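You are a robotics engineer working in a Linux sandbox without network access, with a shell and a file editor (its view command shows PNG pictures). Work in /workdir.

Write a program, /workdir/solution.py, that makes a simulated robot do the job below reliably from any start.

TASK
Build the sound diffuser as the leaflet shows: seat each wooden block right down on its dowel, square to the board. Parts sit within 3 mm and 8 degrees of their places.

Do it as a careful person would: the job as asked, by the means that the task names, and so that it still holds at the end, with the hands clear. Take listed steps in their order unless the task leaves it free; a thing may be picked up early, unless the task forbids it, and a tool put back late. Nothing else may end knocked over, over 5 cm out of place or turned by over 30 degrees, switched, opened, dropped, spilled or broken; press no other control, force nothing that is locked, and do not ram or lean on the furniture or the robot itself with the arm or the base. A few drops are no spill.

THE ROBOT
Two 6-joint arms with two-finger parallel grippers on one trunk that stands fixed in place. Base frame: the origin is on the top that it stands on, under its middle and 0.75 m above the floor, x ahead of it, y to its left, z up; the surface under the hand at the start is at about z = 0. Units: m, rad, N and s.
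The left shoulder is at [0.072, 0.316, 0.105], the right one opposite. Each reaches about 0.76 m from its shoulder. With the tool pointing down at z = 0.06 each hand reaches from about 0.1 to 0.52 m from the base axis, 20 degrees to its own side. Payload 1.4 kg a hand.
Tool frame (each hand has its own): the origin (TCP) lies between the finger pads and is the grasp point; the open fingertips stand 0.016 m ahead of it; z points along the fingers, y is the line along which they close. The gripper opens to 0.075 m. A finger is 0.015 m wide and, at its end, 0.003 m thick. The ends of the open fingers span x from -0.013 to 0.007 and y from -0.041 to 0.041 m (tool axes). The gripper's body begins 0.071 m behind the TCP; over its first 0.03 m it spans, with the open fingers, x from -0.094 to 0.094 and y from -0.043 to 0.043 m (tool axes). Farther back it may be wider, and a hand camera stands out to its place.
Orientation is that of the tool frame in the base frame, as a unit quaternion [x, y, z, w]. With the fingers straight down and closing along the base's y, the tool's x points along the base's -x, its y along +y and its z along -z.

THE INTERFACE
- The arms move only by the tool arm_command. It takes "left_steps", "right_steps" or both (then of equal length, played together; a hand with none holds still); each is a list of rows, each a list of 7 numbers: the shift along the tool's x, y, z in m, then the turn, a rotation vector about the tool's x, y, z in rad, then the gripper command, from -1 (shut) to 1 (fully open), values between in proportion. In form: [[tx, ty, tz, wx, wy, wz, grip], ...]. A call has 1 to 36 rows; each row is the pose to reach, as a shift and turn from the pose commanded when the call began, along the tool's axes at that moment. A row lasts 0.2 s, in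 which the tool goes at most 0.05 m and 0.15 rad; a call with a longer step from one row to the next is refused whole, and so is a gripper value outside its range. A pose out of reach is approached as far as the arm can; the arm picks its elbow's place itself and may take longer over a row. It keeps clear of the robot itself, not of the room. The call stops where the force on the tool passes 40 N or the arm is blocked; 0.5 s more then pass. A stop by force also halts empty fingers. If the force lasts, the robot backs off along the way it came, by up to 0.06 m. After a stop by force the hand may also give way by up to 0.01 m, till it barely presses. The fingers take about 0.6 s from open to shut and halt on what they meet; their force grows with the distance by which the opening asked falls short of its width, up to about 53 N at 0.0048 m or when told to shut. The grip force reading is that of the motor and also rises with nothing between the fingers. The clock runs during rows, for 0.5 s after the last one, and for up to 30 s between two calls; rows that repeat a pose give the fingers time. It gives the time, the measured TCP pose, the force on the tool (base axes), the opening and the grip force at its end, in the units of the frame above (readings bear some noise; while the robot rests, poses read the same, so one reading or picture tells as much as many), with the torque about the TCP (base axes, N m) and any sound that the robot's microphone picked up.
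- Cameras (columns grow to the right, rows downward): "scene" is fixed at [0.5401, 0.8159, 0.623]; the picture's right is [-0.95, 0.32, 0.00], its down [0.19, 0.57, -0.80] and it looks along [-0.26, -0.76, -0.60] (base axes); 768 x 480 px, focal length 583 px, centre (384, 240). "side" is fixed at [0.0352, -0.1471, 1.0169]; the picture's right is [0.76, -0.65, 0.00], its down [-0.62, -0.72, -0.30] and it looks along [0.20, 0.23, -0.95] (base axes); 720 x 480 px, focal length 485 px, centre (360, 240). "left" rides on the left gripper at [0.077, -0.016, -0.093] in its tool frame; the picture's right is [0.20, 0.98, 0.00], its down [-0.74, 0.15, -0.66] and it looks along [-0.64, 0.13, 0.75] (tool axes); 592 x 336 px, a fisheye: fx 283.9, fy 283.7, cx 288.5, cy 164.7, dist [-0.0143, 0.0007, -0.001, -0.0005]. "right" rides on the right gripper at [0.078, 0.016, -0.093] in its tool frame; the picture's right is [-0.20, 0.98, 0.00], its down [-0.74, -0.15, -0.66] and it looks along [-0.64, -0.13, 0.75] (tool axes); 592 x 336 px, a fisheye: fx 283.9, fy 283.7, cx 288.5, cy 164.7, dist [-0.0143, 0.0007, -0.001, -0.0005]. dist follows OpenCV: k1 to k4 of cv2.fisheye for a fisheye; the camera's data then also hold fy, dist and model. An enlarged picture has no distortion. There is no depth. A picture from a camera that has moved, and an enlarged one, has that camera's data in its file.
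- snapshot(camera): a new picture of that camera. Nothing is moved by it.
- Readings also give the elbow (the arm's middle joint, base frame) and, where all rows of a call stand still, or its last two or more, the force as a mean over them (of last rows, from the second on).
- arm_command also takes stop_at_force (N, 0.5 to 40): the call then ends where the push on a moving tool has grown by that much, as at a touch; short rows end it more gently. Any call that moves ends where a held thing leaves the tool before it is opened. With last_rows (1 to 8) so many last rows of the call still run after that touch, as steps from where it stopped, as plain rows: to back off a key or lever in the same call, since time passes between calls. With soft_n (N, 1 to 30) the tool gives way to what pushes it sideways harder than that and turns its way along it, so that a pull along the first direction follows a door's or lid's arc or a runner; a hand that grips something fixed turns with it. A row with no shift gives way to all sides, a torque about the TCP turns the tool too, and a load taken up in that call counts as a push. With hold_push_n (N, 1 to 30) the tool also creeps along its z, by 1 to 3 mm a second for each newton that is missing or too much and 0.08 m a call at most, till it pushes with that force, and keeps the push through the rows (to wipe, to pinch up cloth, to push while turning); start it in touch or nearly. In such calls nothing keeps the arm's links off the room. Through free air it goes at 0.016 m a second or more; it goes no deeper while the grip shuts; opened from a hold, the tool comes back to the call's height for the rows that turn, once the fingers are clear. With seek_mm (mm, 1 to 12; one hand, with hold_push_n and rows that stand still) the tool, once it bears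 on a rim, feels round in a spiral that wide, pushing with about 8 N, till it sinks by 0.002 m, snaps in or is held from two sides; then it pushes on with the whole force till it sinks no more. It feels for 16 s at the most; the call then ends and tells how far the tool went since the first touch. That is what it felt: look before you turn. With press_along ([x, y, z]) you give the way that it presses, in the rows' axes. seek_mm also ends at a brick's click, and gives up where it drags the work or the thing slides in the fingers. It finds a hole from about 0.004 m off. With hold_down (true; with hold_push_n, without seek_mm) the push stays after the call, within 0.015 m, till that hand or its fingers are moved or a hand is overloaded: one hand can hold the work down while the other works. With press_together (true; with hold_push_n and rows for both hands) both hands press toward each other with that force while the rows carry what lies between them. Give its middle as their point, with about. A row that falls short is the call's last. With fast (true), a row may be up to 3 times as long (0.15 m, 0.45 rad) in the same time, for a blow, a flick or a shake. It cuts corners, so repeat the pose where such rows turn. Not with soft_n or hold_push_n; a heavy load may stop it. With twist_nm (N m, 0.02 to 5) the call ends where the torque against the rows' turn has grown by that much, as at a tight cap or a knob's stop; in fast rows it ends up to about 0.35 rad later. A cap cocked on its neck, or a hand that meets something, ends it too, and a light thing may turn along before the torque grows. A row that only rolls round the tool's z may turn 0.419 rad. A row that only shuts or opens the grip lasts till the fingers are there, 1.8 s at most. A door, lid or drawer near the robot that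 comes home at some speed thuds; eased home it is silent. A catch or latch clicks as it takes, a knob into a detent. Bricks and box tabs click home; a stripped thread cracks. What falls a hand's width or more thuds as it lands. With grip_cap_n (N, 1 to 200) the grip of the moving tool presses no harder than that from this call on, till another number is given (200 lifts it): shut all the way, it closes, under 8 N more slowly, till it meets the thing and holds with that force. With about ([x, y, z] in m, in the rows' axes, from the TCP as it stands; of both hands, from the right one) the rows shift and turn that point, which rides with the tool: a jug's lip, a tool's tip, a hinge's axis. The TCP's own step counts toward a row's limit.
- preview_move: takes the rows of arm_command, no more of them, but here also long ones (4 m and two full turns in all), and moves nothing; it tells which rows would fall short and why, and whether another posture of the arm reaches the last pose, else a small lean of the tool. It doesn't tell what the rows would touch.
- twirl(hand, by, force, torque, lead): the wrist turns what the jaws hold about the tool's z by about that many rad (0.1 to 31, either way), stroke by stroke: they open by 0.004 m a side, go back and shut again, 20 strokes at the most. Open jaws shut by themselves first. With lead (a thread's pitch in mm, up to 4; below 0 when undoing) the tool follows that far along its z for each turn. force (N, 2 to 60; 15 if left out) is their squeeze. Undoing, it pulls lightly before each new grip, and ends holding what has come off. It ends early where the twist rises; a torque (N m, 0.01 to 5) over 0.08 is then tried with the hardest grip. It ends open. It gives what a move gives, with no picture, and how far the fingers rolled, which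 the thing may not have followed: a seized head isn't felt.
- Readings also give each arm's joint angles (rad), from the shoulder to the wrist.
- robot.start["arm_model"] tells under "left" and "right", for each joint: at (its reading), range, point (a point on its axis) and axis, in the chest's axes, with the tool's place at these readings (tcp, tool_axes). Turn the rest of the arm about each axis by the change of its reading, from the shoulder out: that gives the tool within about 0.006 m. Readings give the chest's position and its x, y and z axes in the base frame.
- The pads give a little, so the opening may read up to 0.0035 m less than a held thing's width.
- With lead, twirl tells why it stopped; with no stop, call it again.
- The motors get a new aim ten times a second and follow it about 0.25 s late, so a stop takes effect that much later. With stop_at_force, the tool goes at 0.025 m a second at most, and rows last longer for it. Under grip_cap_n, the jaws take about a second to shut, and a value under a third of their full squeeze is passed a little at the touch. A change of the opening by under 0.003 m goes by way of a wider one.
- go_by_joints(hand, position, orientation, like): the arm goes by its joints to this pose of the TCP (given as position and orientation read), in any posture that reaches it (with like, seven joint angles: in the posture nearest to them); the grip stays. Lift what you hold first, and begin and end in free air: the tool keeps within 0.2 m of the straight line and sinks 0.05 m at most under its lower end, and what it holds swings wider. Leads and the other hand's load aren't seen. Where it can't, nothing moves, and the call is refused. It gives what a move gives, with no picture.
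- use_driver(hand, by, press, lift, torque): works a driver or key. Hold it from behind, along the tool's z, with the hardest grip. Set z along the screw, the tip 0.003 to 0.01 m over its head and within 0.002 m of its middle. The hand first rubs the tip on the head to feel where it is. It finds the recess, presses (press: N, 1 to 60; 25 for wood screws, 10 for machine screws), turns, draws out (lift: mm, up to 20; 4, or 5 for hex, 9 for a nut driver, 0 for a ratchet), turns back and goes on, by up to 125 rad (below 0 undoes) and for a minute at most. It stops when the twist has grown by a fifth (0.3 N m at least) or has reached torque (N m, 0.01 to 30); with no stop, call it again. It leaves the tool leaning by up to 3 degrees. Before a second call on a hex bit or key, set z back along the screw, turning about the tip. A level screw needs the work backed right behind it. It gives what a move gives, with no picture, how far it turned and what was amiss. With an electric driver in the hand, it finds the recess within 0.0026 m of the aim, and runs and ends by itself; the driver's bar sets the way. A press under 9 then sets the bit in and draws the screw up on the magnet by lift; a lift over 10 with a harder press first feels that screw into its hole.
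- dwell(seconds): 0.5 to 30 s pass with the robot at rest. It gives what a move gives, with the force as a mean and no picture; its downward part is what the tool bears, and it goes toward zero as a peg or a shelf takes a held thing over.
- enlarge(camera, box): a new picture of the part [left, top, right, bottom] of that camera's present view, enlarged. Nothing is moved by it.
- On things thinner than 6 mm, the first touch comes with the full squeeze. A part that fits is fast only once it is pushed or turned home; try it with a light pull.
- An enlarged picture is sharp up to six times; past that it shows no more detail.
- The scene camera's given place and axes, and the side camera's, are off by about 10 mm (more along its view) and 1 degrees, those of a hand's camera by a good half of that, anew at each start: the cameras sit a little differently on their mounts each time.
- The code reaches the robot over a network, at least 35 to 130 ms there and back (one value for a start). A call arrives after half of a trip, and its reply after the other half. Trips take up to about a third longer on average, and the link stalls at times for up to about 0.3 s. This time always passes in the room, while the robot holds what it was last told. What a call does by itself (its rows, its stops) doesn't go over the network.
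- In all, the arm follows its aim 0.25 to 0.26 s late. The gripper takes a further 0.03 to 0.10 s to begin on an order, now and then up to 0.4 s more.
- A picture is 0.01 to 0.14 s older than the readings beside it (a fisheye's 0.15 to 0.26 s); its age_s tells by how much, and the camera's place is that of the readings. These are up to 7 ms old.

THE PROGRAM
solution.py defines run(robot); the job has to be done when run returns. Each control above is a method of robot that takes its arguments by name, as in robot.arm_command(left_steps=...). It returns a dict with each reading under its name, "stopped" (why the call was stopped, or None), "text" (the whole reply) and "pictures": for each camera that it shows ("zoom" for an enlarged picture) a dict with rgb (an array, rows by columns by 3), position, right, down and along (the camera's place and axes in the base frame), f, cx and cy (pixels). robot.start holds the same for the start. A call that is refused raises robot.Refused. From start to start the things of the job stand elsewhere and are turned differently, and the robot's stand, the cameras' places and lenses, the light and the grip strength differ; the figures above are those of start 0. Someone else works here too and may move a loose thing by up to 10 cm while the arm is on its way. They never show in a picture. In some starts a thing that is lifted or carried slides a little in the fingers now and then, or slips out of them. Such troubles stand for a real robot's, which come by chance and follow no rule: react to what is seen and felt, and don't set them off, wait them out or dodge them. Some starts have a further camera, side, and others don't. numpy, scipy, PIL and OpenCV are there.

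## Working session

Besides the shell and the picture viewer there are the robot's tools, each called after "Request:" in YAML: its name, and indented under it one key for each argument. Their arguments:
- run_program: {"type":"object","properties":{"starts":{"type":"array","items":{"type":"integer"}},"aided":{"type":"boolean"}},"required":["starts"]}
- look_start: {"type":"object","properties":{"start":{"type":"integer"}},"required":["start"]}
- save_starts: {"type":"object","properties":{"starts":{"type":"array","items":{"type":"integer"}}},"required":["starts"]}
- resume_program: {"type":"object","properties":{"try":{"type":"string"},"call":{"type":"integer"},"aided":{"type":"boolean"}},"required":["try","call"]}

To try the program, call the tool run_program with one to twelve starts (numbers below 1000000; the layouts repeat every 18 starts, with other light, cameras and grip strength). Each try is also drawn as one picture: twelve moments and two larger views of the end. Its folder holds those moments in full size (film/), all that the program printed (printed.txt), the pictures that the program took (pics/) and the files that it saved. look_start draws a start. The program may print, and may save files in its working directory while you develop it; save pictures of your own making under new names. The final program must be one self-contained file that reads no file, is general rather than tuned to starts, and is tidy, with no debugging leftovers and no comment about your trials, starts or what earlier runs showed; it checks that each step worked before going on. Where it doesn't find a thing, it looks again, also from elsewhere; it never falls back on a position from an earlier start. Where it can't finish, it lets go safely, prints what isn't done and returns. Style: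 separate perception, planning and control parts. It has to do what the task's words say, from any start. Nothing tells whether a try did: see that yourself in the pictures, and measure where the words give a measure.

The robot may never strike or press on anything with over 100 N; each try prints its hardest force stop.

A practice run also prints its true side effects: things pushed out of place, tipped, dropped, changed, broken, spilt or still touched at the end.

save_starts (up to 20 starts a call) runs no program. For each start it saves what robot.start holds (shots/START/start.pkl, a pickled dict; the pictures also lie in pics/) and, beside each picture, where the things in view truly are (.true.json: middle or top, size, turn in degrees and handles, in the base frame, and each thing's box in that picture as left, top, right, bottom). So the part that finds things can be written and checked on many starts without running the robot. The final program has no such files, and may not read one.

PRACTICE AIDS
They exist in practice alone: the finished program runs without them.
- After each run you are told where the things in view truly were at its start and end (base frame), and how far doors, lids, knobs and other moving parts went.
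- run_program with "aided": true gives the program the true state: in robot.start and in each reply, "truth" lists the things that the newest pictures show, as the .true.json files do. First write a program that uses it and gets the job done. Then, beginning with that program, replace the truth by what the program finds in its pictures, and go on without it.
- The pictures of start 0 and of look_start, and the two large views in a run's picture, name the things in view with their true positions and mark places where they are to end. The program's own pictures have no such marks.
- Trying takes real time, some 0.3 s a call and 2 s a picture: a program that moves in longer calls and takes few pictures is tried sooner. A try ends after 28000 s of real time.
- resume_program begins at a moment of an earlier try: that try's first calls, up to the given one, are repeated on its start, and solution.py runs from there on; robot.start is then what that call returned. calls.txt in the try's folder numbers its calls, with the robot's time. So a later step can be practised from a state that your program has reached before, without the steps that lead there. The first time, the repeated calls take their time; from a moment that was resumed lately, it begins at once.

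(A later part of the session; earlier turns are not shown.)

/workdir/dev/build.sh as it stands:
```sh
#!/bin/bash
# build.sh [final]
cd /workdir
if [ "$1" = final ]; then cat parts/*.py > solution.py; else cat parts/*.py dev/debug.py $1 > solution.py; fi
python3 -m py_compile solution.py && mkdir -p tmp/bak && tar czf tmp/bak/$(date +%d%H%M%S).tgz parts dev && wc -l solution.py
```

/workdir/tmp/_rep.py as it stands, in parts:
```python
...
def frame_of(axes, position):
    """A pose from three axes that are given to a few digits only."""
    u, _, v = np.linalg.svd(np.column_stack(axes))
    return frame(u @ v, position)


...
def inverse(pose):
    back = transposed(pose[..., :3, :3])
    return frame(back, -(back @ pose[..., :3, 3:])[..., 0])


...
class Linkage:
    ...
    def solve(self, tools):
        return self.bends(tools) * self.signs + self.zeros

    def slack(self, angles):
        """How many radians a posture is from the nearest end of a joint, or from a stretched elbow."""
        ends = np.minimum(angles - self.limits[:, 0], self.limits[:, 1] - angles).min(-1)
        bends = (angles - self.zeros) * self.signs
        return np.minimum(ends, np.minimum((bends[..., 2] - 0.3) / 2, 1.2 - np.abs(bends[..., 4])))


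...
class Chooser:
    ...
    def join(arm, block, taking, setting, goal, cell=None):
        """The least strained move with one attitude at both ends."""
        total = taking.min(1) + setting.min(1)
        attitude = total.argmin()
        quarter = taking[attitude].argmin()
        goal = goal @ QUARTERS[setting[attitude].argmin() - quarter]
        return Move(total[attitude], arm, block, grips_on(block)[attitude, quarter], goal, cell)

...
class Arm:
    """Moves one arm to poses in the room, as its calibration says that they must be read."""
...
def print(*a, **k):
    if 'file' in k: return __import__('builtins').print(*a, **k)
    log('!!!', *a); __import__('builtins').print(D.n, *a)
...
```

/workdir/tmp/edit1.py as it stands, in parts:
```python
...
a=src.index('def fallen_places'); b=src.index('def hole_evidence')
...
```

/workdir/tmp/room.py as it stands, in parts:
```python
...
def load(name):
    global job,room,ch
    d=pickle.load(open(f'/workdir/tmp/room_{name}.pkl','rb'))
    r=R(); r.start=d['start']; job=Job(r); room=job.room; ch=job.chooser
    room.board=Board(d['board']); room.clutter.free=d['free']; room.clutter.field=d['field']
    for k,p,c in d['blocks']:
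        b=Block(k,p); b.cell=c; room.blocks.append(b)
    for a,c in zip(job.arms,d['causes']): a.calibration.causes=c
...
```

```bash
cd /workdir && sed -n 70,200p runs/037_start122/calls.txt | awk '{printf "%s:%s:%s  ", $1,$2,substr($4,1,4)}'; echo; ls runs/037_start122/pics | sed -n 1,140p | tr '\n' ' '; cat runs/037_start122/pics/$(ls runs/037_start122/pics | grep json | sed -n 30p); ls runs/037_start122/film
```

```text
70:165.5:prev  71:170.0:arm_  72:170.1:snap  73:172.2:arm_  74:173.5:arm_  75:174.7:arm_  76:176.0:arm_  77:177.2:arm_  78:178.5:arm_  79:178.6:snap  80:182.3:arm_  81:183.2:arm_  82:184.4:arm_  83:186.0:arm_  84:186.2:snap  85:186.7:prev  86:191.3:arm_  87:195.8:arm_  88:195.9:prev  89:199.4:arm_  90:202.8:arm_  91:202.9:snap  92:205.1:arm_  93:205.2:snap  94:207.5:arm_  95:207.7:snap  96:209.3:arm_  97:209.4:snap  98:211.6:arm_  99:211.8:prev  100:217.4:arm_  101:217.6:snap  102:218.8:arm_  103:220.6:arm_  104:221.8:arm_  105:223.1:arm_  106:224.3:arm_  107:225.6:arm_  108:226.8:arm_  109:227.0:snap  110:228.1:arm_  111:228.3:snap  112:229.8:arm_  113:231.1:arm_  114:231.9:arm_  115:232.1:snap  116:234.6:arm_  117:235.9:arm_  118:237.1:arm_  119:238.4:arm_  120:239.6:arm_  121:240.8:arm_  122:241.0:snap  123:242.2:arm_  124:242.3:snap  125:243.8:arm_  126:244.7:arm_  127:244.9:snap  128:247.6:arm_  129:248.9:arm_  130:250.4:arm_  131:250.6:snap  132:251.6:prev  133:257.5:arm_  134:257.6:snap  135:259.4:arm_  136:261.2:arm_  137:263.2:arm_  138:264.1:arm_  139:265.6:arm_  140:267.2:arm_  141:267.4:snap  142:268.1:enla  143:268.5:enla  144:269.0:snap  145:269.4:prev  146:273.8:arm_  147:278.3:arm_  148:278.4:prev  149:281.9:arm_  150:285.1:arm_  151:285.3:snap  152:286.0:prev  153:289.1:arm_  154:289.2:snap  155:289.9:prev  156:292.7:arm_  157:292.8:snap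  158:293.7:prev  159:299.4:arm_  160:299.5:enla  161:300.1:enla  162:319.4:enla  163:320.1:enla  164:320.6:snap  165:321.0:prev  166:325.2:arm_  167:329.4:arm_  168:329.6:snap  169:330.2:prev  170:336.1:arm_  171:336.2:snap  172:337.1:prev  173:342.2:arm_  174:347.0:arm_  175:347.2:snap  176:349.4:arm_  177:349.6:snap  178:352.0:arm_  179:352.1:snap  180:353.6:arm_  181:355.2:arm_  182:355.4:snap  183:357.5:arm_  184:357.8:prev  185:361.6:arm_  186:361.8:snap  187:363.9:arm_  188:365.2:arm_  189:366.4:arm_  190:366.5:snap  191:368.1:arm_  192:369.4:arm_  193:370.6:arm_  194:371.9:arm_  195:373.1:arm_  196:373.2:snap  197:377.2:arm_  198:378.1:arm_  199:379.3:arm_  200:381.0:arm_  
000_left.json 000_left.png 000_right.json 000_right.png 000_scene.json 000_scene.png 000_side.json 000_side.png 009_zoom.json 009_zoom.png 010_zoom.json 010_zoom.png 011_zoom.json 011_zoom.png 012_zoom.json 012_zoom.png 013_zoom.json 013_zoom.png 014_zoom.json 014_zoom.png 021_left.json 021_left.png 027_left.json 027_left.png 032_left.json 032_left.png 037_left.json 037_left.png 040_left.json 040_left.png 051_right.json 051_right.png 055_right.json 055_right.png 059_right.json 059_right.png 066_right.json 066_right.png 069_right.json 069_right.png 079_left.json 079_left.png 081_left.json 081_left.png 083_left.json 083_left.png 086_left.json 086_left.png 091_left.json 091_left.png 099_left.json 099_left.png 105_left.json 105_left.png 113_right.json 113_right.png 115_right.json 115_right.png 118_right.json 118_right.png 120_right.json 120_right.png 124_right.json 124_right.png 133_right.json 133_right.png 135_right.json 135_right.png 140_right.json 140_right.png 147_right.json 147_right.png 149_right.json 149_right.png 153_right.json 153_right.png 157_right.json 157_right.png 161_right.json 161_right.png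 168_right.json 168_right.png 169_zoom.json 169_zoom.png 170_zoom.json 170_zoom.png 171_left.json 171_left.png 179_left.json 179_left.png 183_left.json 183_left.png 186_left.json 186_left.png 189_zoom.json 189_zoom.png 190_zoom.json 190_zoom.png 191_zoom.json 191_zoom.png 193_zoom.json 193_zoom.png 194_left.json 194_left.png 198_left.json 198_left.png 201_left.json 201_left.png 206_left.json 206_left.png 208_left.json 208_left.png 210_left.json 210_left.png 214_left.json 214_left.png 218_left.json 218_left.png 222_left.json 222_left.png 228_left.json 228_left.png 234_left.json 234_left.png 235_zoom.json 235_zoom.png 236_zoom.json 236_zoom.png 237_left.json 237_left.png 241_left.json 241_left.png 244_left.json 244_left.png 250_left.json 250_left.png 254_zoom.json 254_zoom.png 255_zoom.json 255_zoom.png {"position": [0.0855, -0.1924, 0.1236], "right": [0.2323, 0.9719, 0.0388], "down": [0.7152, -0.1976, 0.6703], "along": [0.6592, -0.1279, -0.7411], "f": 283.9, "cx": 288.5, "cy": 164.7, "fy": 283.7, "dist": [-0.0143, 0.0007, -0.001, -0.0005], "model": "fisheye", "age_s": 0.204}00_0s.png
01_38s.png
02_85s.png
03_175s.png
04_244s.png
05_355s.png
06_515s.png
07_711s.png
08_939s.png
09_1181s.png
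10_1385s.png
11_1548s.png
```

```bash
cd /workdir && python3 - <<'E'
import cv2,numpy as np,json
names=['124','133','135','140','147','149','153','157','161','168']
ims=[]
for n in names:
    im=cv2.imread(f'runs/037_start122/pics/{n}_right.png'); j=json.load(open(f'runs/037_start122/pics/{n}_right.json'))
    im=(255*(im/255)**.7).astype(np.uint8)
    cv2.putText(im,n+str(j['position']),(5,20),0,.6,(0,255,255),2); ims.append(im)
ims+= [np.zeros_like(ims[0])]*2
cv2.imwrite('tmp/a.png',np.vstack([np.hstack(ims[i:i+3]) for i in range(0,12,3)]))
E
echo "VERBOSE = True" > tmp/verbose.py; dev/build.sh tmp/verbose.py
```

```text
2579 solution.py
```

View /workdir/tmp/a.png

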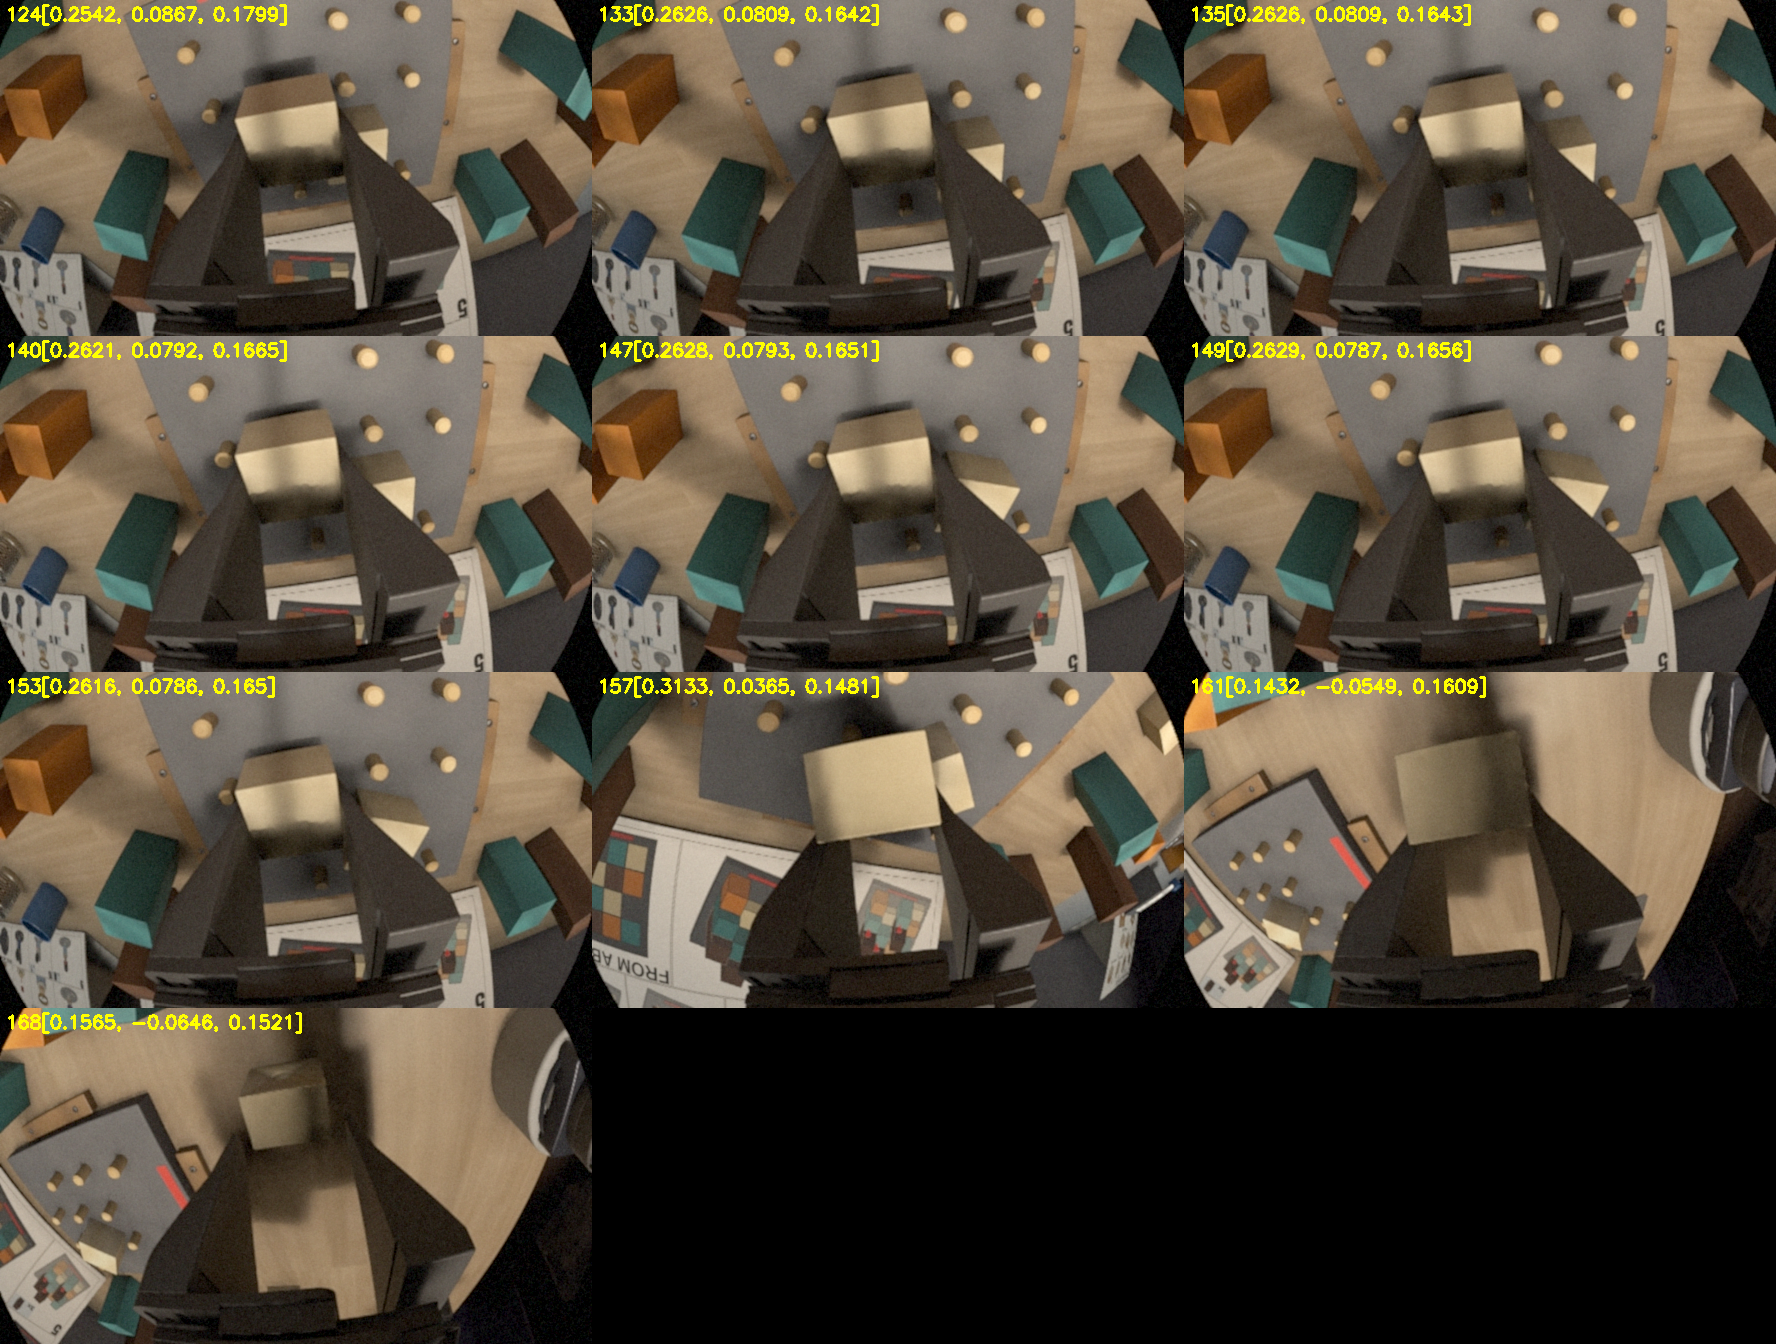

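Request:
run_program:
  starts: [122]
  aided: true

```text
start 122: the program ran to its end; ended at 841 s after 475 calls; force stops 0; side effects: none; picture: runs/038_start122/film.png
truly, at the start (base frame, m): short wooden block middle [0.17, -0.216, 0.015], turned 89.0 degrees; short wooden block middle [0.175, 0.266, 0.015], turned -76.0 degrees; short wooden block middle [0.243, 0.267, 0.015], turned -96.0 degrees; medium wooden block middle [0.294, -0.102, 0.028], turned -114.0 degrees; medium wooden block middle [0.334, 0.431, 0.028], turned -58.0 degrees; medium wooden block middle [0.297, -0.191, 0.028], turned -21.0 degrees; long wooden block middle [0.227, -0.089, 0.04], turned 71.0 degrees; long wooden block middle [0.473, 0.235, 0.04], turned -87.0 degrees; long wooden block middle [0.405, -0.074, 0.04], turned -119.0 degrees; long wooden block middle [0.337, 0.263, 0.04], turned -115.0 degrees; longest wooden block middle [0.476, 0.3, 0.053], turned -66.0 degrees; longest wooden block middle [0.396, 0.363, 0.053], turned -73.0 degrees; longest wooden block middle [0.472, -0.1, 0.053], turned 90.0 degrees; body sleeve middle [0.45, -0.295, 0.032], turned -90.0 degrees; head grille middle [0.41, -0.385, 0.035], turned -90.0 degrees; trim ring middle [0.31, -0.295, 0.005], turned -90.0 degrees
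truly, at the end (base frame, m): short wooden block middle [0.349, 0.059, 0.033], turned 90.0 degrees; short wooden block middle [0.308, 0.143, 0.033], turned -90.0 degrees; short wooden block middle [0.391, 0.101, 0.033], turned 180.0 degrees; medium wooden block middle [0.432, 0.101, 0.046], turned -90.0 degrees; medium wooden block middle [0.349, 0.142, 0.046], turned 179.0 degrees; medium wooden block middle [0.308, 0.018, 0.046], turned -90.0 degrees; long wooden block middle [0.391, 0.059, 0.058], turned -180.0 degrees; long wooden block middle [0.349, 0.018, 0.058], turned 0.0 degrees; long wooden block middle [0.308, 0.101, 0.058], turned -1.0 degrees; long wooden block middle [0.432, 0.142, 0.058], turned 90.0 degrees; longest wooden block middle [0.349, 0.101, 0.071], turned -91.0 degrees; longest wooden block middle [0.432, 0.059, 0.071], turned -90.0 degrees; longest wooden block middle [0.391, 0.018, 0.071], turned 91.0 degrees; microphone chassis on its stand middle [0.38, -0.52, 0.056], turned -90.0 degrees; transformer can middle [0.28, -0.385, 0.015], turned -90.0 degrees; head grille middle [0.41, -0.385, 0.035], turned -90.0 degrees
151 the medium block left the left hand
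475 All thirteen blocks are seated.
```

```bash
cd /workdir && python3 - <<'E'
import sys; sys.path.insert(0,'dev')
from lib import *
st=pickle.load(open('runs/038_start122/rec.pkl','rb'))[0]
class R: pass
arm=Arm(R(),'right',dict(st))
print(np.degrees(arm.linkage.limits).T)
for n in ['113','115','118','120','124','133','135','140','147','149','153','157','161']:
    j=json.load(open(f'runs/037_start122/pics/{n}_right.json'))
    cam=frame_of([j['right'],j['down'],j['along']],j['position'])
    tool=cam@inverse(arm.mount)
    a=arm.linkage.solve(tool)
    print(n,tool[:3,3]*1000,'z',tool[:3,2],'y',tool[:3,1],np.degrees(a).round(1),'slack %.2f'%arm.linkage.slack(a))
E
cat > solution.py <<'E'
def run(robot):
    s = robot.start
    print(s["text"][:1500])
    for t in s.get("truth", []):
        if "short" in t["name"]: print({k: t[k] for k in t if k in ("centre", "yaw", "tilt")})
E
```

```text
[[-148.  -88.    2.  -88.    2. -118.]
 [ 173.  118.  175.   88.  178.  118.]]
113 [ 168.095 -210.024   79.711] z [ 0.043  0.049 -0.998] y [0.041 0.998 0.051] [ 28.9 -24.7 133.8  67.4  88.7  31.3] slack 0.36
115 [ 166.801 -206.007   57.942] z [ 0.032  0.044 -0.999] y [0.03  0.999 0.045] [ 30.4 -22.9 137.8  62.2  88.8  32.2] slack 0.45
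118 [ 165.507 -208.221   31.638] z [ 0.029  0.034 -0.999] y [0.029 0.999 0.034] [ 30.4 -21.1 143.   55.8  89.2  32.1] slack 0.56
120 [ 165.484 -208.258   31.151] z [ 0.026  0.033 -0.999] y [0.029 0.999 0.034] [ 30.4 -20.9 143.   55.7  89.1  32.1] slack 0.56
124 [336.575  77.773  89.109] z [ 0.049  0.083 -0.995] y [-0.002  0.997  0.083] [49.4 52.1 37.1 85.4 89.  49.4] slack 0.05
133 [342.022  68.485  71.214] z [ 0.017  0.049 -0.999] y [0.004 0.999 0.049] [48.1 53.8 38.2 85.2 88.9 48.4] slack 0.05
135 [342.034  68.499  71.323] z [ 0.018  0.049 -0.999] y [0.004 0.999 0.049] [48.1 53.8 38.2 85.2 88.9 48.4] slack 0.05
140 [340.966  66.142  73.129] z [ 0.013  0.048 -0.999] y [0.011 0.999 0.048] [47.9 53.2 39.  85.3 88.7 48.6] slack 0.05
147 [341.654  65.954  71.76 ] z [ 0.013  0.045 -0.999] y [0.012 0.999 0.046] [47.9 53.4 38.9 85.2 88.8 48.6] slack 0.05
149 [341.719  66.225  72.11 ] z [ 0.011  0.049 -0.999] y [0.005 0.999 0.049] [47.9 53.5 38.7 85.3 88.6 48.2] slack 0.05
153 [340.247  65.662  71.429] z [ 0.009  0.043 -0.999] y [0.005 0.999 0.043] [48.  53.4 39.1 85.3 88.7 48.3] slack 0.05
157 [398.28   90.755  77.792] z [ 0.152  0.247 -0.957] y [-0.61   0.785  0.105] [47.2 65.4 13.8 84.3 86.8 10.7] slack -0.15
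161 [161.385  24.083  68.492] z [-0.042  0.027 -0.999] y [-0.997  0.07   0.044] [ 73.   24.5  87.4  67.4  87.3 -13. ] slack 0.36
```

Request:
resume_program:
  try: "037_start122"
  call: 112
  aided: true

```text
start 122: the program ran to its end; ended at 230 s after 0 calls; force stops 0; side effects: df short is still touched; picture: runs/039_start122/film.png
truly, at the start (base frame, m): short wooden block middle [0.17, -0.216, 0.015], turned 89.0 degrees; short wooden block middle [0.175, 0.266, 0.015], turned -76.0 degrees; short wooden block middle [0.243, 0.267, 0.015], turned -96.0 degrees; medium wooden block middle [0.294, -0.102, 0.028], turned -114.0 degrees; medium wooden block middle [0.334, 0.431, 0.028], turned -58.0 degrees; medium wooden block middle [0.297, -0.191, 0.028], turned -21.0 degrees; long wooden block middle [0.227, -0.089, 0.04], turned 71.0 degrees; long wooden block middle [0.473, 0.235, 0.04], turned -87.0 degrees; long wooden block middle [0.405, -0.074, 0.04], turned -119.0 degrees; long wooden block middle [0.337, 0.263, 0.04], turned -115.0 degrees; longest wooden block middle [0.476, 0.3, 0.053], turned -66.0 degrees; longest wooden block middle [0.396, 0.363, 0.053], turned -73.0 degrees; longest wooden block middle [0.472, -0.1, 0.053], turned 90.0 degrees; body sleeve middle [0.45, -0.295, 0.032], turned -90.0 degrees; head grille middle [0.41, -0.385, 0.035], turned -90.0 degrees; trim ring middle [0.31, -0.295, 0.005], turned -90.0 degrees
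truly, at the end (base frame, m): short wooden block middle [0.347, 0.059, 0.053], turned 90.0 degrees; short wooden block middle [0.391, 0.101, 0.033], turned -88.0 degrees; short wooden block middle [0.243, 0.267, 0.015], turned -96.0 degrees; medium wooden block middle [0.294, -0.102, 0.028], turned -114.0 degrees; medium wooden block middle [0.334, 0.431, 0.028], turned -58.0 degrees; medium wooden block middle [0.297, -0.191, 0.028], turned -21.0 degrees; long wooden block middle [0.227, -0.089, 0.04], turned 71.0 degrees; long wooden block middle [0.473, 0.235, 0.04], turned -87.0 degrees; long wooden block middle [0.405, -0.074, 0.04], turned -119.0 degrees; long wooden block middle [0.337, 0.263, 0.04], turned -115.0 degrees; longest wooden block middle [0.476, 0.3, 0.053], turned -66.0 degrees; longest wooden block middle [0.396, 0.363, 0.053], turned -73.0 degrees; longest wooden block middle [0.472, -0.1, 0.053], turned 90.0 degrees; diffuser back board middle [0.37, 0.08, 0.017], turned -90.0 degrees; diffuser leaflet middle [0.622, 0.02, 0.133], turned -87.0 degrees; red tape gun middle [0.164, 0.754, 0.029], turned 10.0 degrees
time: 229.8
left_position: [0.2552, 0.5494, 0.2565]
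left_orientation: [-0.418, 0.859, 0.128, 0.266]
left_force: [0.2, 0.8, -0.4]
left_mean force: [0.24, 0.16, 0.19]
left_torque: [-0.01, 0.01, -0.02]
left_grip_width: 0.0494
left_grip_force: 0.0
left_joint angles: [-0.911, -0.108, 0.0, 1.457, 1.194, 1.564, -0.003]
left_elbow: [0.055, 0.293, 0.368]
right_position: [0.3409, 0.067, 0.0728]
right_orientation: [0.003, 1.0, 0.024, 0.008]
right_force: [3.4, 4.5, 0.0]
right_mean force: [5.34, 6.54, 0.55]
right_torque: [0.25, -0.19, -0.02]
right_grip_width: 0.0393
right_grip_force: 51.8
right_joint angles: [0.84, 0.934, 0.0, 0.672, 1.491, 1.55, 0.845]
right_elbow: [0.215, -0.1272, 0.2619]
right joints allow a turn about the tool's z of: [1.222, 0.0]
chest position: [0.0001, -0.0, 0.105]
chest axes: [[1.0, 0.0, 0.0], [0.0, 1.0, 0.0], [0.0, 0.0, 1.0]]
{'centre': [0.347, 0.059, 0.053], 'yaw': 90.0, 'tilt': 0}
{'centre': [0.391, 0.101, 0.033], 'yaw': -88.0, 'tilt': 0}
{'centre': [0.243, 0.267, 0.015], 'yaw': -96.0, 'tilt': 0}
```

```bash
cd /workdir && cat > solution.py <<'E'
import numpy as np, cv2
def run(robot):
    s = robot.start
    print("\n".join(l for l in s["text"].split("\n") if not l.startswith(("left", "chest"))), s.get("stopped"))
    for t in s.get("truth", []):
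        if "short" in t["name"]: print({k: t[k] for k in t if k in ("centre", "yaw", "tilt")})
    ims = []
    for cam in ("scene", "side"):
        p = robot.snapshot(camera=cam)["pictures"][cam]
        d = np.array([.365, .075, .06]) - p["position"]
        u, v = p["cx"] + p["f"] * (d @ p["right"]) / (d @ p["along"]), p["cy"] + p["f"] * (d @ p["down"]) / (d @ p["along"])
        z = robot.enlarge(camera=cam, box=[int(u - 75), int(v - 55), int(u + 75), int(v + 55)])["pictures"]["zoom"]["rgb"]
        ims.append(cv2.resize((255 * (np.array(z)[..., ::-1] / 255) ** .7).astype(np.uint8), (750, 550)))
    cv2.imwrite("close.png", np.hstack(ims))
E
```

```text
(no output)
```

Request:
resume_program:
  try: "037_start122"
  call: 128
  aided: true

```text
start 122: the program ran to its end; ended at 248 s after 4 calls; force stops 0; side effects: df short is still touched; picture: runs/040_start122/film.png
truly, at the start (base frame, m): short wooden block middle [0.17, -0.216, 0.015], turned 89.0 degrees; short wooden block middle [0.175, 0.266, 0.015], turned -76.0 degrees; short wooden block middle [0.243, 0.267, 0.015], turned -96.0 degrees; medium wooden block middle [0.294, -0.102, 0.028], turned -114.0 degrees; medium wooden block middle [0.334, 0.431, 0.028], turned -58.0 degrees; medium wooden block middle [0.297, -0.191, 0.028], turned -21.0 degrees; long wooden block middle [0.227, -0.089, 0.04], turned 71.0 degrees; long wooden block middle [0.473, 0.235, 0.04], turned -87.0 degrees; long wooden block middle [0.405, -0.074, 0.04], turned -119.0 degrees; long wooden block middle [0.337, 0.263, 0.04], turned -115.0 degrees; longest wooden block middle [0.476, 0.3, 0.053], turned -66.0 degrees; longest wooden block middle [0.396, 0.363, 0.053], turned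 -73.0 degrees; longest wooden block middle [0.472, -0.1, 0.053], turned 90.0 degrees; body sleeve middle [0.45, -0.295, 0.032], turned -90.0 degrees; head grille middle [0.41, -0.385, 0.035], turned -90.0 degrees; trim ring middle [0.31, -0.295, 0.005], turned -90.0 degrees
truly, at the end (base frame, m): short wooden block middle [0.345, 0.054, 0.05], turned 90.0 degrees; short wooden block middle [0.392, 0.102, 0.033], turned -111.0 degrees; short wooden block middle [0.243, 0.267, 0.015], turned -96.0 degrees; medium wooden block middle [0.294, -0.102, 0.028], turned -114.0 degrees; medium wooden block middle [0.334, 0.431, 0.028], turned -58.0 degrees; medium wooden block middle [0.297, -0.191, 0.028], turned -21.0 degrees; long wooden block middle [0.227, -0.089, 0.04], turned 71.0 degrees; long wooden block middle [0.473, 0.235, 0.04], turned -87.0 degrees; long wooden block middle [0.405, -0.074, 0.04], turned -119.0 degrees; long wooden block middle [0.337, 0.263, 0.04], turned -115.0 degrees; longest wooden block middle [0.476, 0.3, 0.053], turned -66.0 degrees; longest wooden block middle [0.396, 0.363, 0.053], turned -73.0 degrees; longest wooden block middle [0.472, -0.1, 0.053], turned 90.0 degrees; diffuser back board middle [0.371, 0.081, 0.017], turned -90.0 degrees; diffuser leaflet middle [0.622, 0.02, 0.133], turned -87.0 degrees; red tape gun middle [0.164, 0.754, 0.029], turned 10.0 degrees
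time: 247.6
right_position: [0.3382, 0.0643, 0.0679]
right_orientation: [0.003, 1.0, 0.021, 0.001]
right_force: [-4.0, -6.9, -1.7]
right_torque: [0.03, 0.01, 0.01]
right_grip_width: 0.0393
right_grip_force: 51.9
right_joint angles: [0.838, 0.918, 0.0, 0.723, 1.468, 1.545, 0.843]
right_elbow: [0.2141, -0.1289, 0.265]
right joints allow a turn about the tool's z of: [1.222, -0.349]
stopped in row 9 (right hand): the force on the tool changed by as much as was asked; the commanded pose now lies on the row's line, as far along as the tool got stopped in row 9 (right hand): the force on the tool changed by as much as was asked; the commanded pose now lies on the row's line, as far along as the tool got
{'centre': [0.345, 0.054, 0.05], 'yaw': 90.0, 'tilt': 1}
{'centre': [0.392, 0.102, 0.033], 'yaw': -111.0, 'tilt': 0}
{'centre': [0.243, 0.267, 0.015], 'yaw': -96.0, 'tilt': 0}
```

Request:
resume_program:
  try: "037_start122"
  call: 129
  aided: true

```text
start 122: the program ran to its end; ended at 250 s after 4 calls; force stops 1, the hardest at 40 N; side effects: df short is still touched; picture: runs/041_start122/film.png
truly, at the start (base frame, m): short wooden block middle [0.17, -0.216, 0.015], turned 89.0 degrees; short wooden block middle [0.175, 0.266, 0.015], turned -76.0 degrees; short wooden block middle [0.243, 0.267, 0.015], turned -96.0 degrees; medium wooden block middle [0.294, -0.102, 0.028], turned -114.0 degrees; medium wooden block middle [0.334, 0.431, 0.028], turned -58.0 degrees; medium wooden block middle [0.297, -0.191, 0.028], turned -21.0 degrees; long wooden block middle [0.227, -0.089, 0.04], turned 71.0 degrees; long wooden block middle [0.473, 0.235, 0.04], turned -87.0 degrees; long wooden block middle [0.405, -0.074, 0.04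], turned -119.0 degrees; long wooden block middle [0.337, 0.263, 0.04], turned -115.0 degrees; longest wooden block middle [0.476, 0.3, 0.053], turned -66.0 degrees; longest wooden block middle [0.396, 0.363, 0.053], turned -73.0 degrees; longest wooden block middle [0.472, -0.1, 0.053], turned 90.0 degrees; body sleeve middle [0.45, -0.295, 0.032], turned -90.0 degrees; head grille middle [0.41, -0.385, 0.035], turned -90.0 degrees; trim ring middle [0.31, -0.295, 0.005], turned -90.0 degrees
truly, at the end (base frame, m): short wooden block middle [0.359, 0.065, 0.051], turned 94.0 degrees; short wooden block middle [0.392, 0.102, 0.033], turned -114.0 degrees; short wooden block middle [0.243, 0.267, 0.015], turned -96.0 degrees; medium wooden block middle [0.294, -0.102, 0.028], turned -114.0 degrees; medium wooden block middle [0.334, 0.431, 0.028], turned -58.0 degrees; medium wooden block middle [0.297, -0.191, 0.028], turned -21.0 degrees; long wooden block middle [0.227, -0.089, 0.04], turned 71.0 degrees; long wooden block middle [0.473, 0.235, 0.04], turned -87.0 degrees; long wooden block middle [0.405, -0.074, 0.04], turned -119.0 degrees; long wooden block middle [0.337, 0.263, 0.04], turned -115.0 degrees; longest wooden block middle [0.476, 0.3, 0.053], turned -66.0 degrees; longest wooden block middle [0.396, 0.363, 0.053], turned -73.0 degrees; longest wooden block middle [0.472, -0.1, 0.053], turned 90.0 degrees; diffuser back board middle [0.371, 0.081, 0.017], turned -90.0 degrees; diffuser leaflet middle [0.622, 0.02, 0.133], turned -87.0 degrees; red tape gun middle [0.164, 0.754, 0.029], turned 10.0 degrees
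time: 248.9
right_position: [0.3525, 0.0751, 0.0704]
right_orientation: [-0.027, 0.999, 0.039, 0.025]
right_force: [-1.6, -2.4, 0.1]
right_mean force: [-14.2, -16.45, -3.47]
right_torque: [0.62, -0.54, 0.02]
right_grip_width: 0.0393
right_grip_force: 51.8
right_joint angles: [0.838, 0.974, 0.0, 0.6, 1.475, 1.553, 0.784]
right_elbow: [0.22, -0.1232, 0.2529]
right joints allow a turn about the tool's z of: [1.222, -0.175]
stops so far: 1, the hardest at 40 N
stopped in row 3 (right hand): the force on the tool passed its limit at 40 N (the readings are from after the stop); the commanded pose is now the measured one stopped in row 3 (right hand): the force on the tool passed its limit at 40 N (the readings are from after the stop); the commanded pose is now the measured one
{'centre': [0.359, 0.065, 0.051], 'yaw': 94.0, 'tilt': 2}
{'centre': [0.392, 0.102, 0.033], 'yaw': -114.0, 'tilt': 0}
{'centre': [0.243, 0.267, 0.015], 'yaw': -96.0, 'tilt': 0}
```

Request:
resume_program:
  try: "037_start122"
  call: 130
  aided: true

```text
start 122: the program ran to its end; ended at 251 s after 4 calls; force stops 2, the hardest at 196 N; side effects: df short is still touched; picture: runs/042_start122/film.png
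truly, at the start (base frame, m): short wooden block middle [0.17, -0.216, 0.015], turned 89.0 degrees; short wooden block middle [0.175, 0.266, 0.015], turned -76.0 degrees; short wooden block middle [0.243, 0.267, 0.015], turned -96.0 degrees; medium wooden block middle [0.294, -0.102, 0.028], turned -114.0 degrees; medium wooden block middle [0.334, 0.431, 0.028], turned -58.0 degrees; medium wooden block middle [0.297, -0.191, 0.028], turned -21.0 degrees; long wooden block middle [0.227, -0.089, 0.04], turned 71.0 degrees; long wooden block middle [0.473, 0.235, 0.04], turned -87.0 degrees; long wooden block middle [0.405, -0.074, 0.04], turned -119.0 degrees; long wooden block middle [0.337, 0.263, 0.04], turned -115.0 degrees; longest wooden block middle [0.476, 0.3, 0.053], turned -66.0 degrees; longest wooden block middle [0.396, 0.363, 0.053], turned -73.0 degrees; longest wooden block middle [0.472, -0.1, 0.053], turned 90.0 degrees; body sleeve middle [0.45, -0.295, 0.032], turned -90.0 degrees; head grille middle [0.41, -0.385, 0.035], turned -90.0 degrees; trim ring middle [0.31, -0.295, 0.005], turned -90.0 degrees
truly, at the end (base frame, m): short wooden block middle [0.385, 0.068, 0.07], turned 128.0 degrees; short wooden block middle [0.392, 0.102, 0.033], turned -129.0 degrees; short wooden block middle [0.243, 0.267, 0.015], turned -96.0 degrees; medium wooden block middle [0.334, 0.431, 0.028], turned -58.0 degrees; medium wooden block middle [0.297, -0.191, 0.028], turned -21.0 degrees; long wooden block middle [0.227, -0.089, 0.04], turned 71.0 degrees; long wooden block middle [0.473, 0.235, 0.04], turned -87.0 degrees; long wooden block middle [0.405, -0.074, 0.04], turned -119.0 degrees; long wooden block middle [0.337, 0.263, 0.04], turned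 -115.0 degrees; longest wooden block middle [0.476, 0.3, 0.053], turned -66.0 degrees; longest wooden block middle [0.396, 0.363, 0.053], turned -73.0 degrees; longest wooden block middle [0.472, -0.1, 0.053], turned 90.0 degrees; diffuser back board middle [0.371, 0.081, 0.017], turned -90.0 degrees; diffuser leaflet middle [0.622, 0.02, 0.133], turned -87.0 degrees; red tape gun middle [0.164, 0.754, 0.029], turned 10.0 degrees; address label middle [0.385, 0.81, 0.075], turned -90.0 degrees
time: 250.4
right_position: [0.3975, 0.0896, 0.0766]
right_orientation: [-0.321, 0.936, 0.092, 0.111]
right_force: [-3.1, -7.1, 0.1]
right_torque: [1.83, -1.67, 0.35]
right_grip_width: 0.0392
right_grip_force: 52.0
right_joint angles: [0.824, 1.115, 0.0, 0.298, 1.443, 1.515, 0.173]
right_elbow: [0.2351, -0.1109, 0.221]
right joints allow a turn about the tool's z of: [1.745, -2.269]
stops so far: 2, the hardest at 196 N
stopped in row 2 (right hand): the force on the tool passed its limit at 196 N (the readings are from after the stop); the commanded pose is now the measured one stopped in row 2 (right hand): the force on the tool passed its limit at 196 N (the readings are from after the stop); the commanded pose is now the measured one
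{'centre': [0.385, 0.067, 0.068], 'yaw': 129.0, 'tilt': 42}
{'centre': [0.392, 0.102, 0.033], 'yaw': -128.0, 'tilt': 0}
{'centre': [0.243, 0.267, 0.015], 'yaw': -96.0, 'tilt': 0}
```

```bash
cd /workdir && python3 -c "
import cv2,numpy as np
cv2.imwrite('tmp/a.png',np.vstack([cv2.imread(f'runs/0{n}_start122/close.png') for n in (40,41,42)]))"; cp tmp/final_v1.py solution.py
```

```text
(no output)
```

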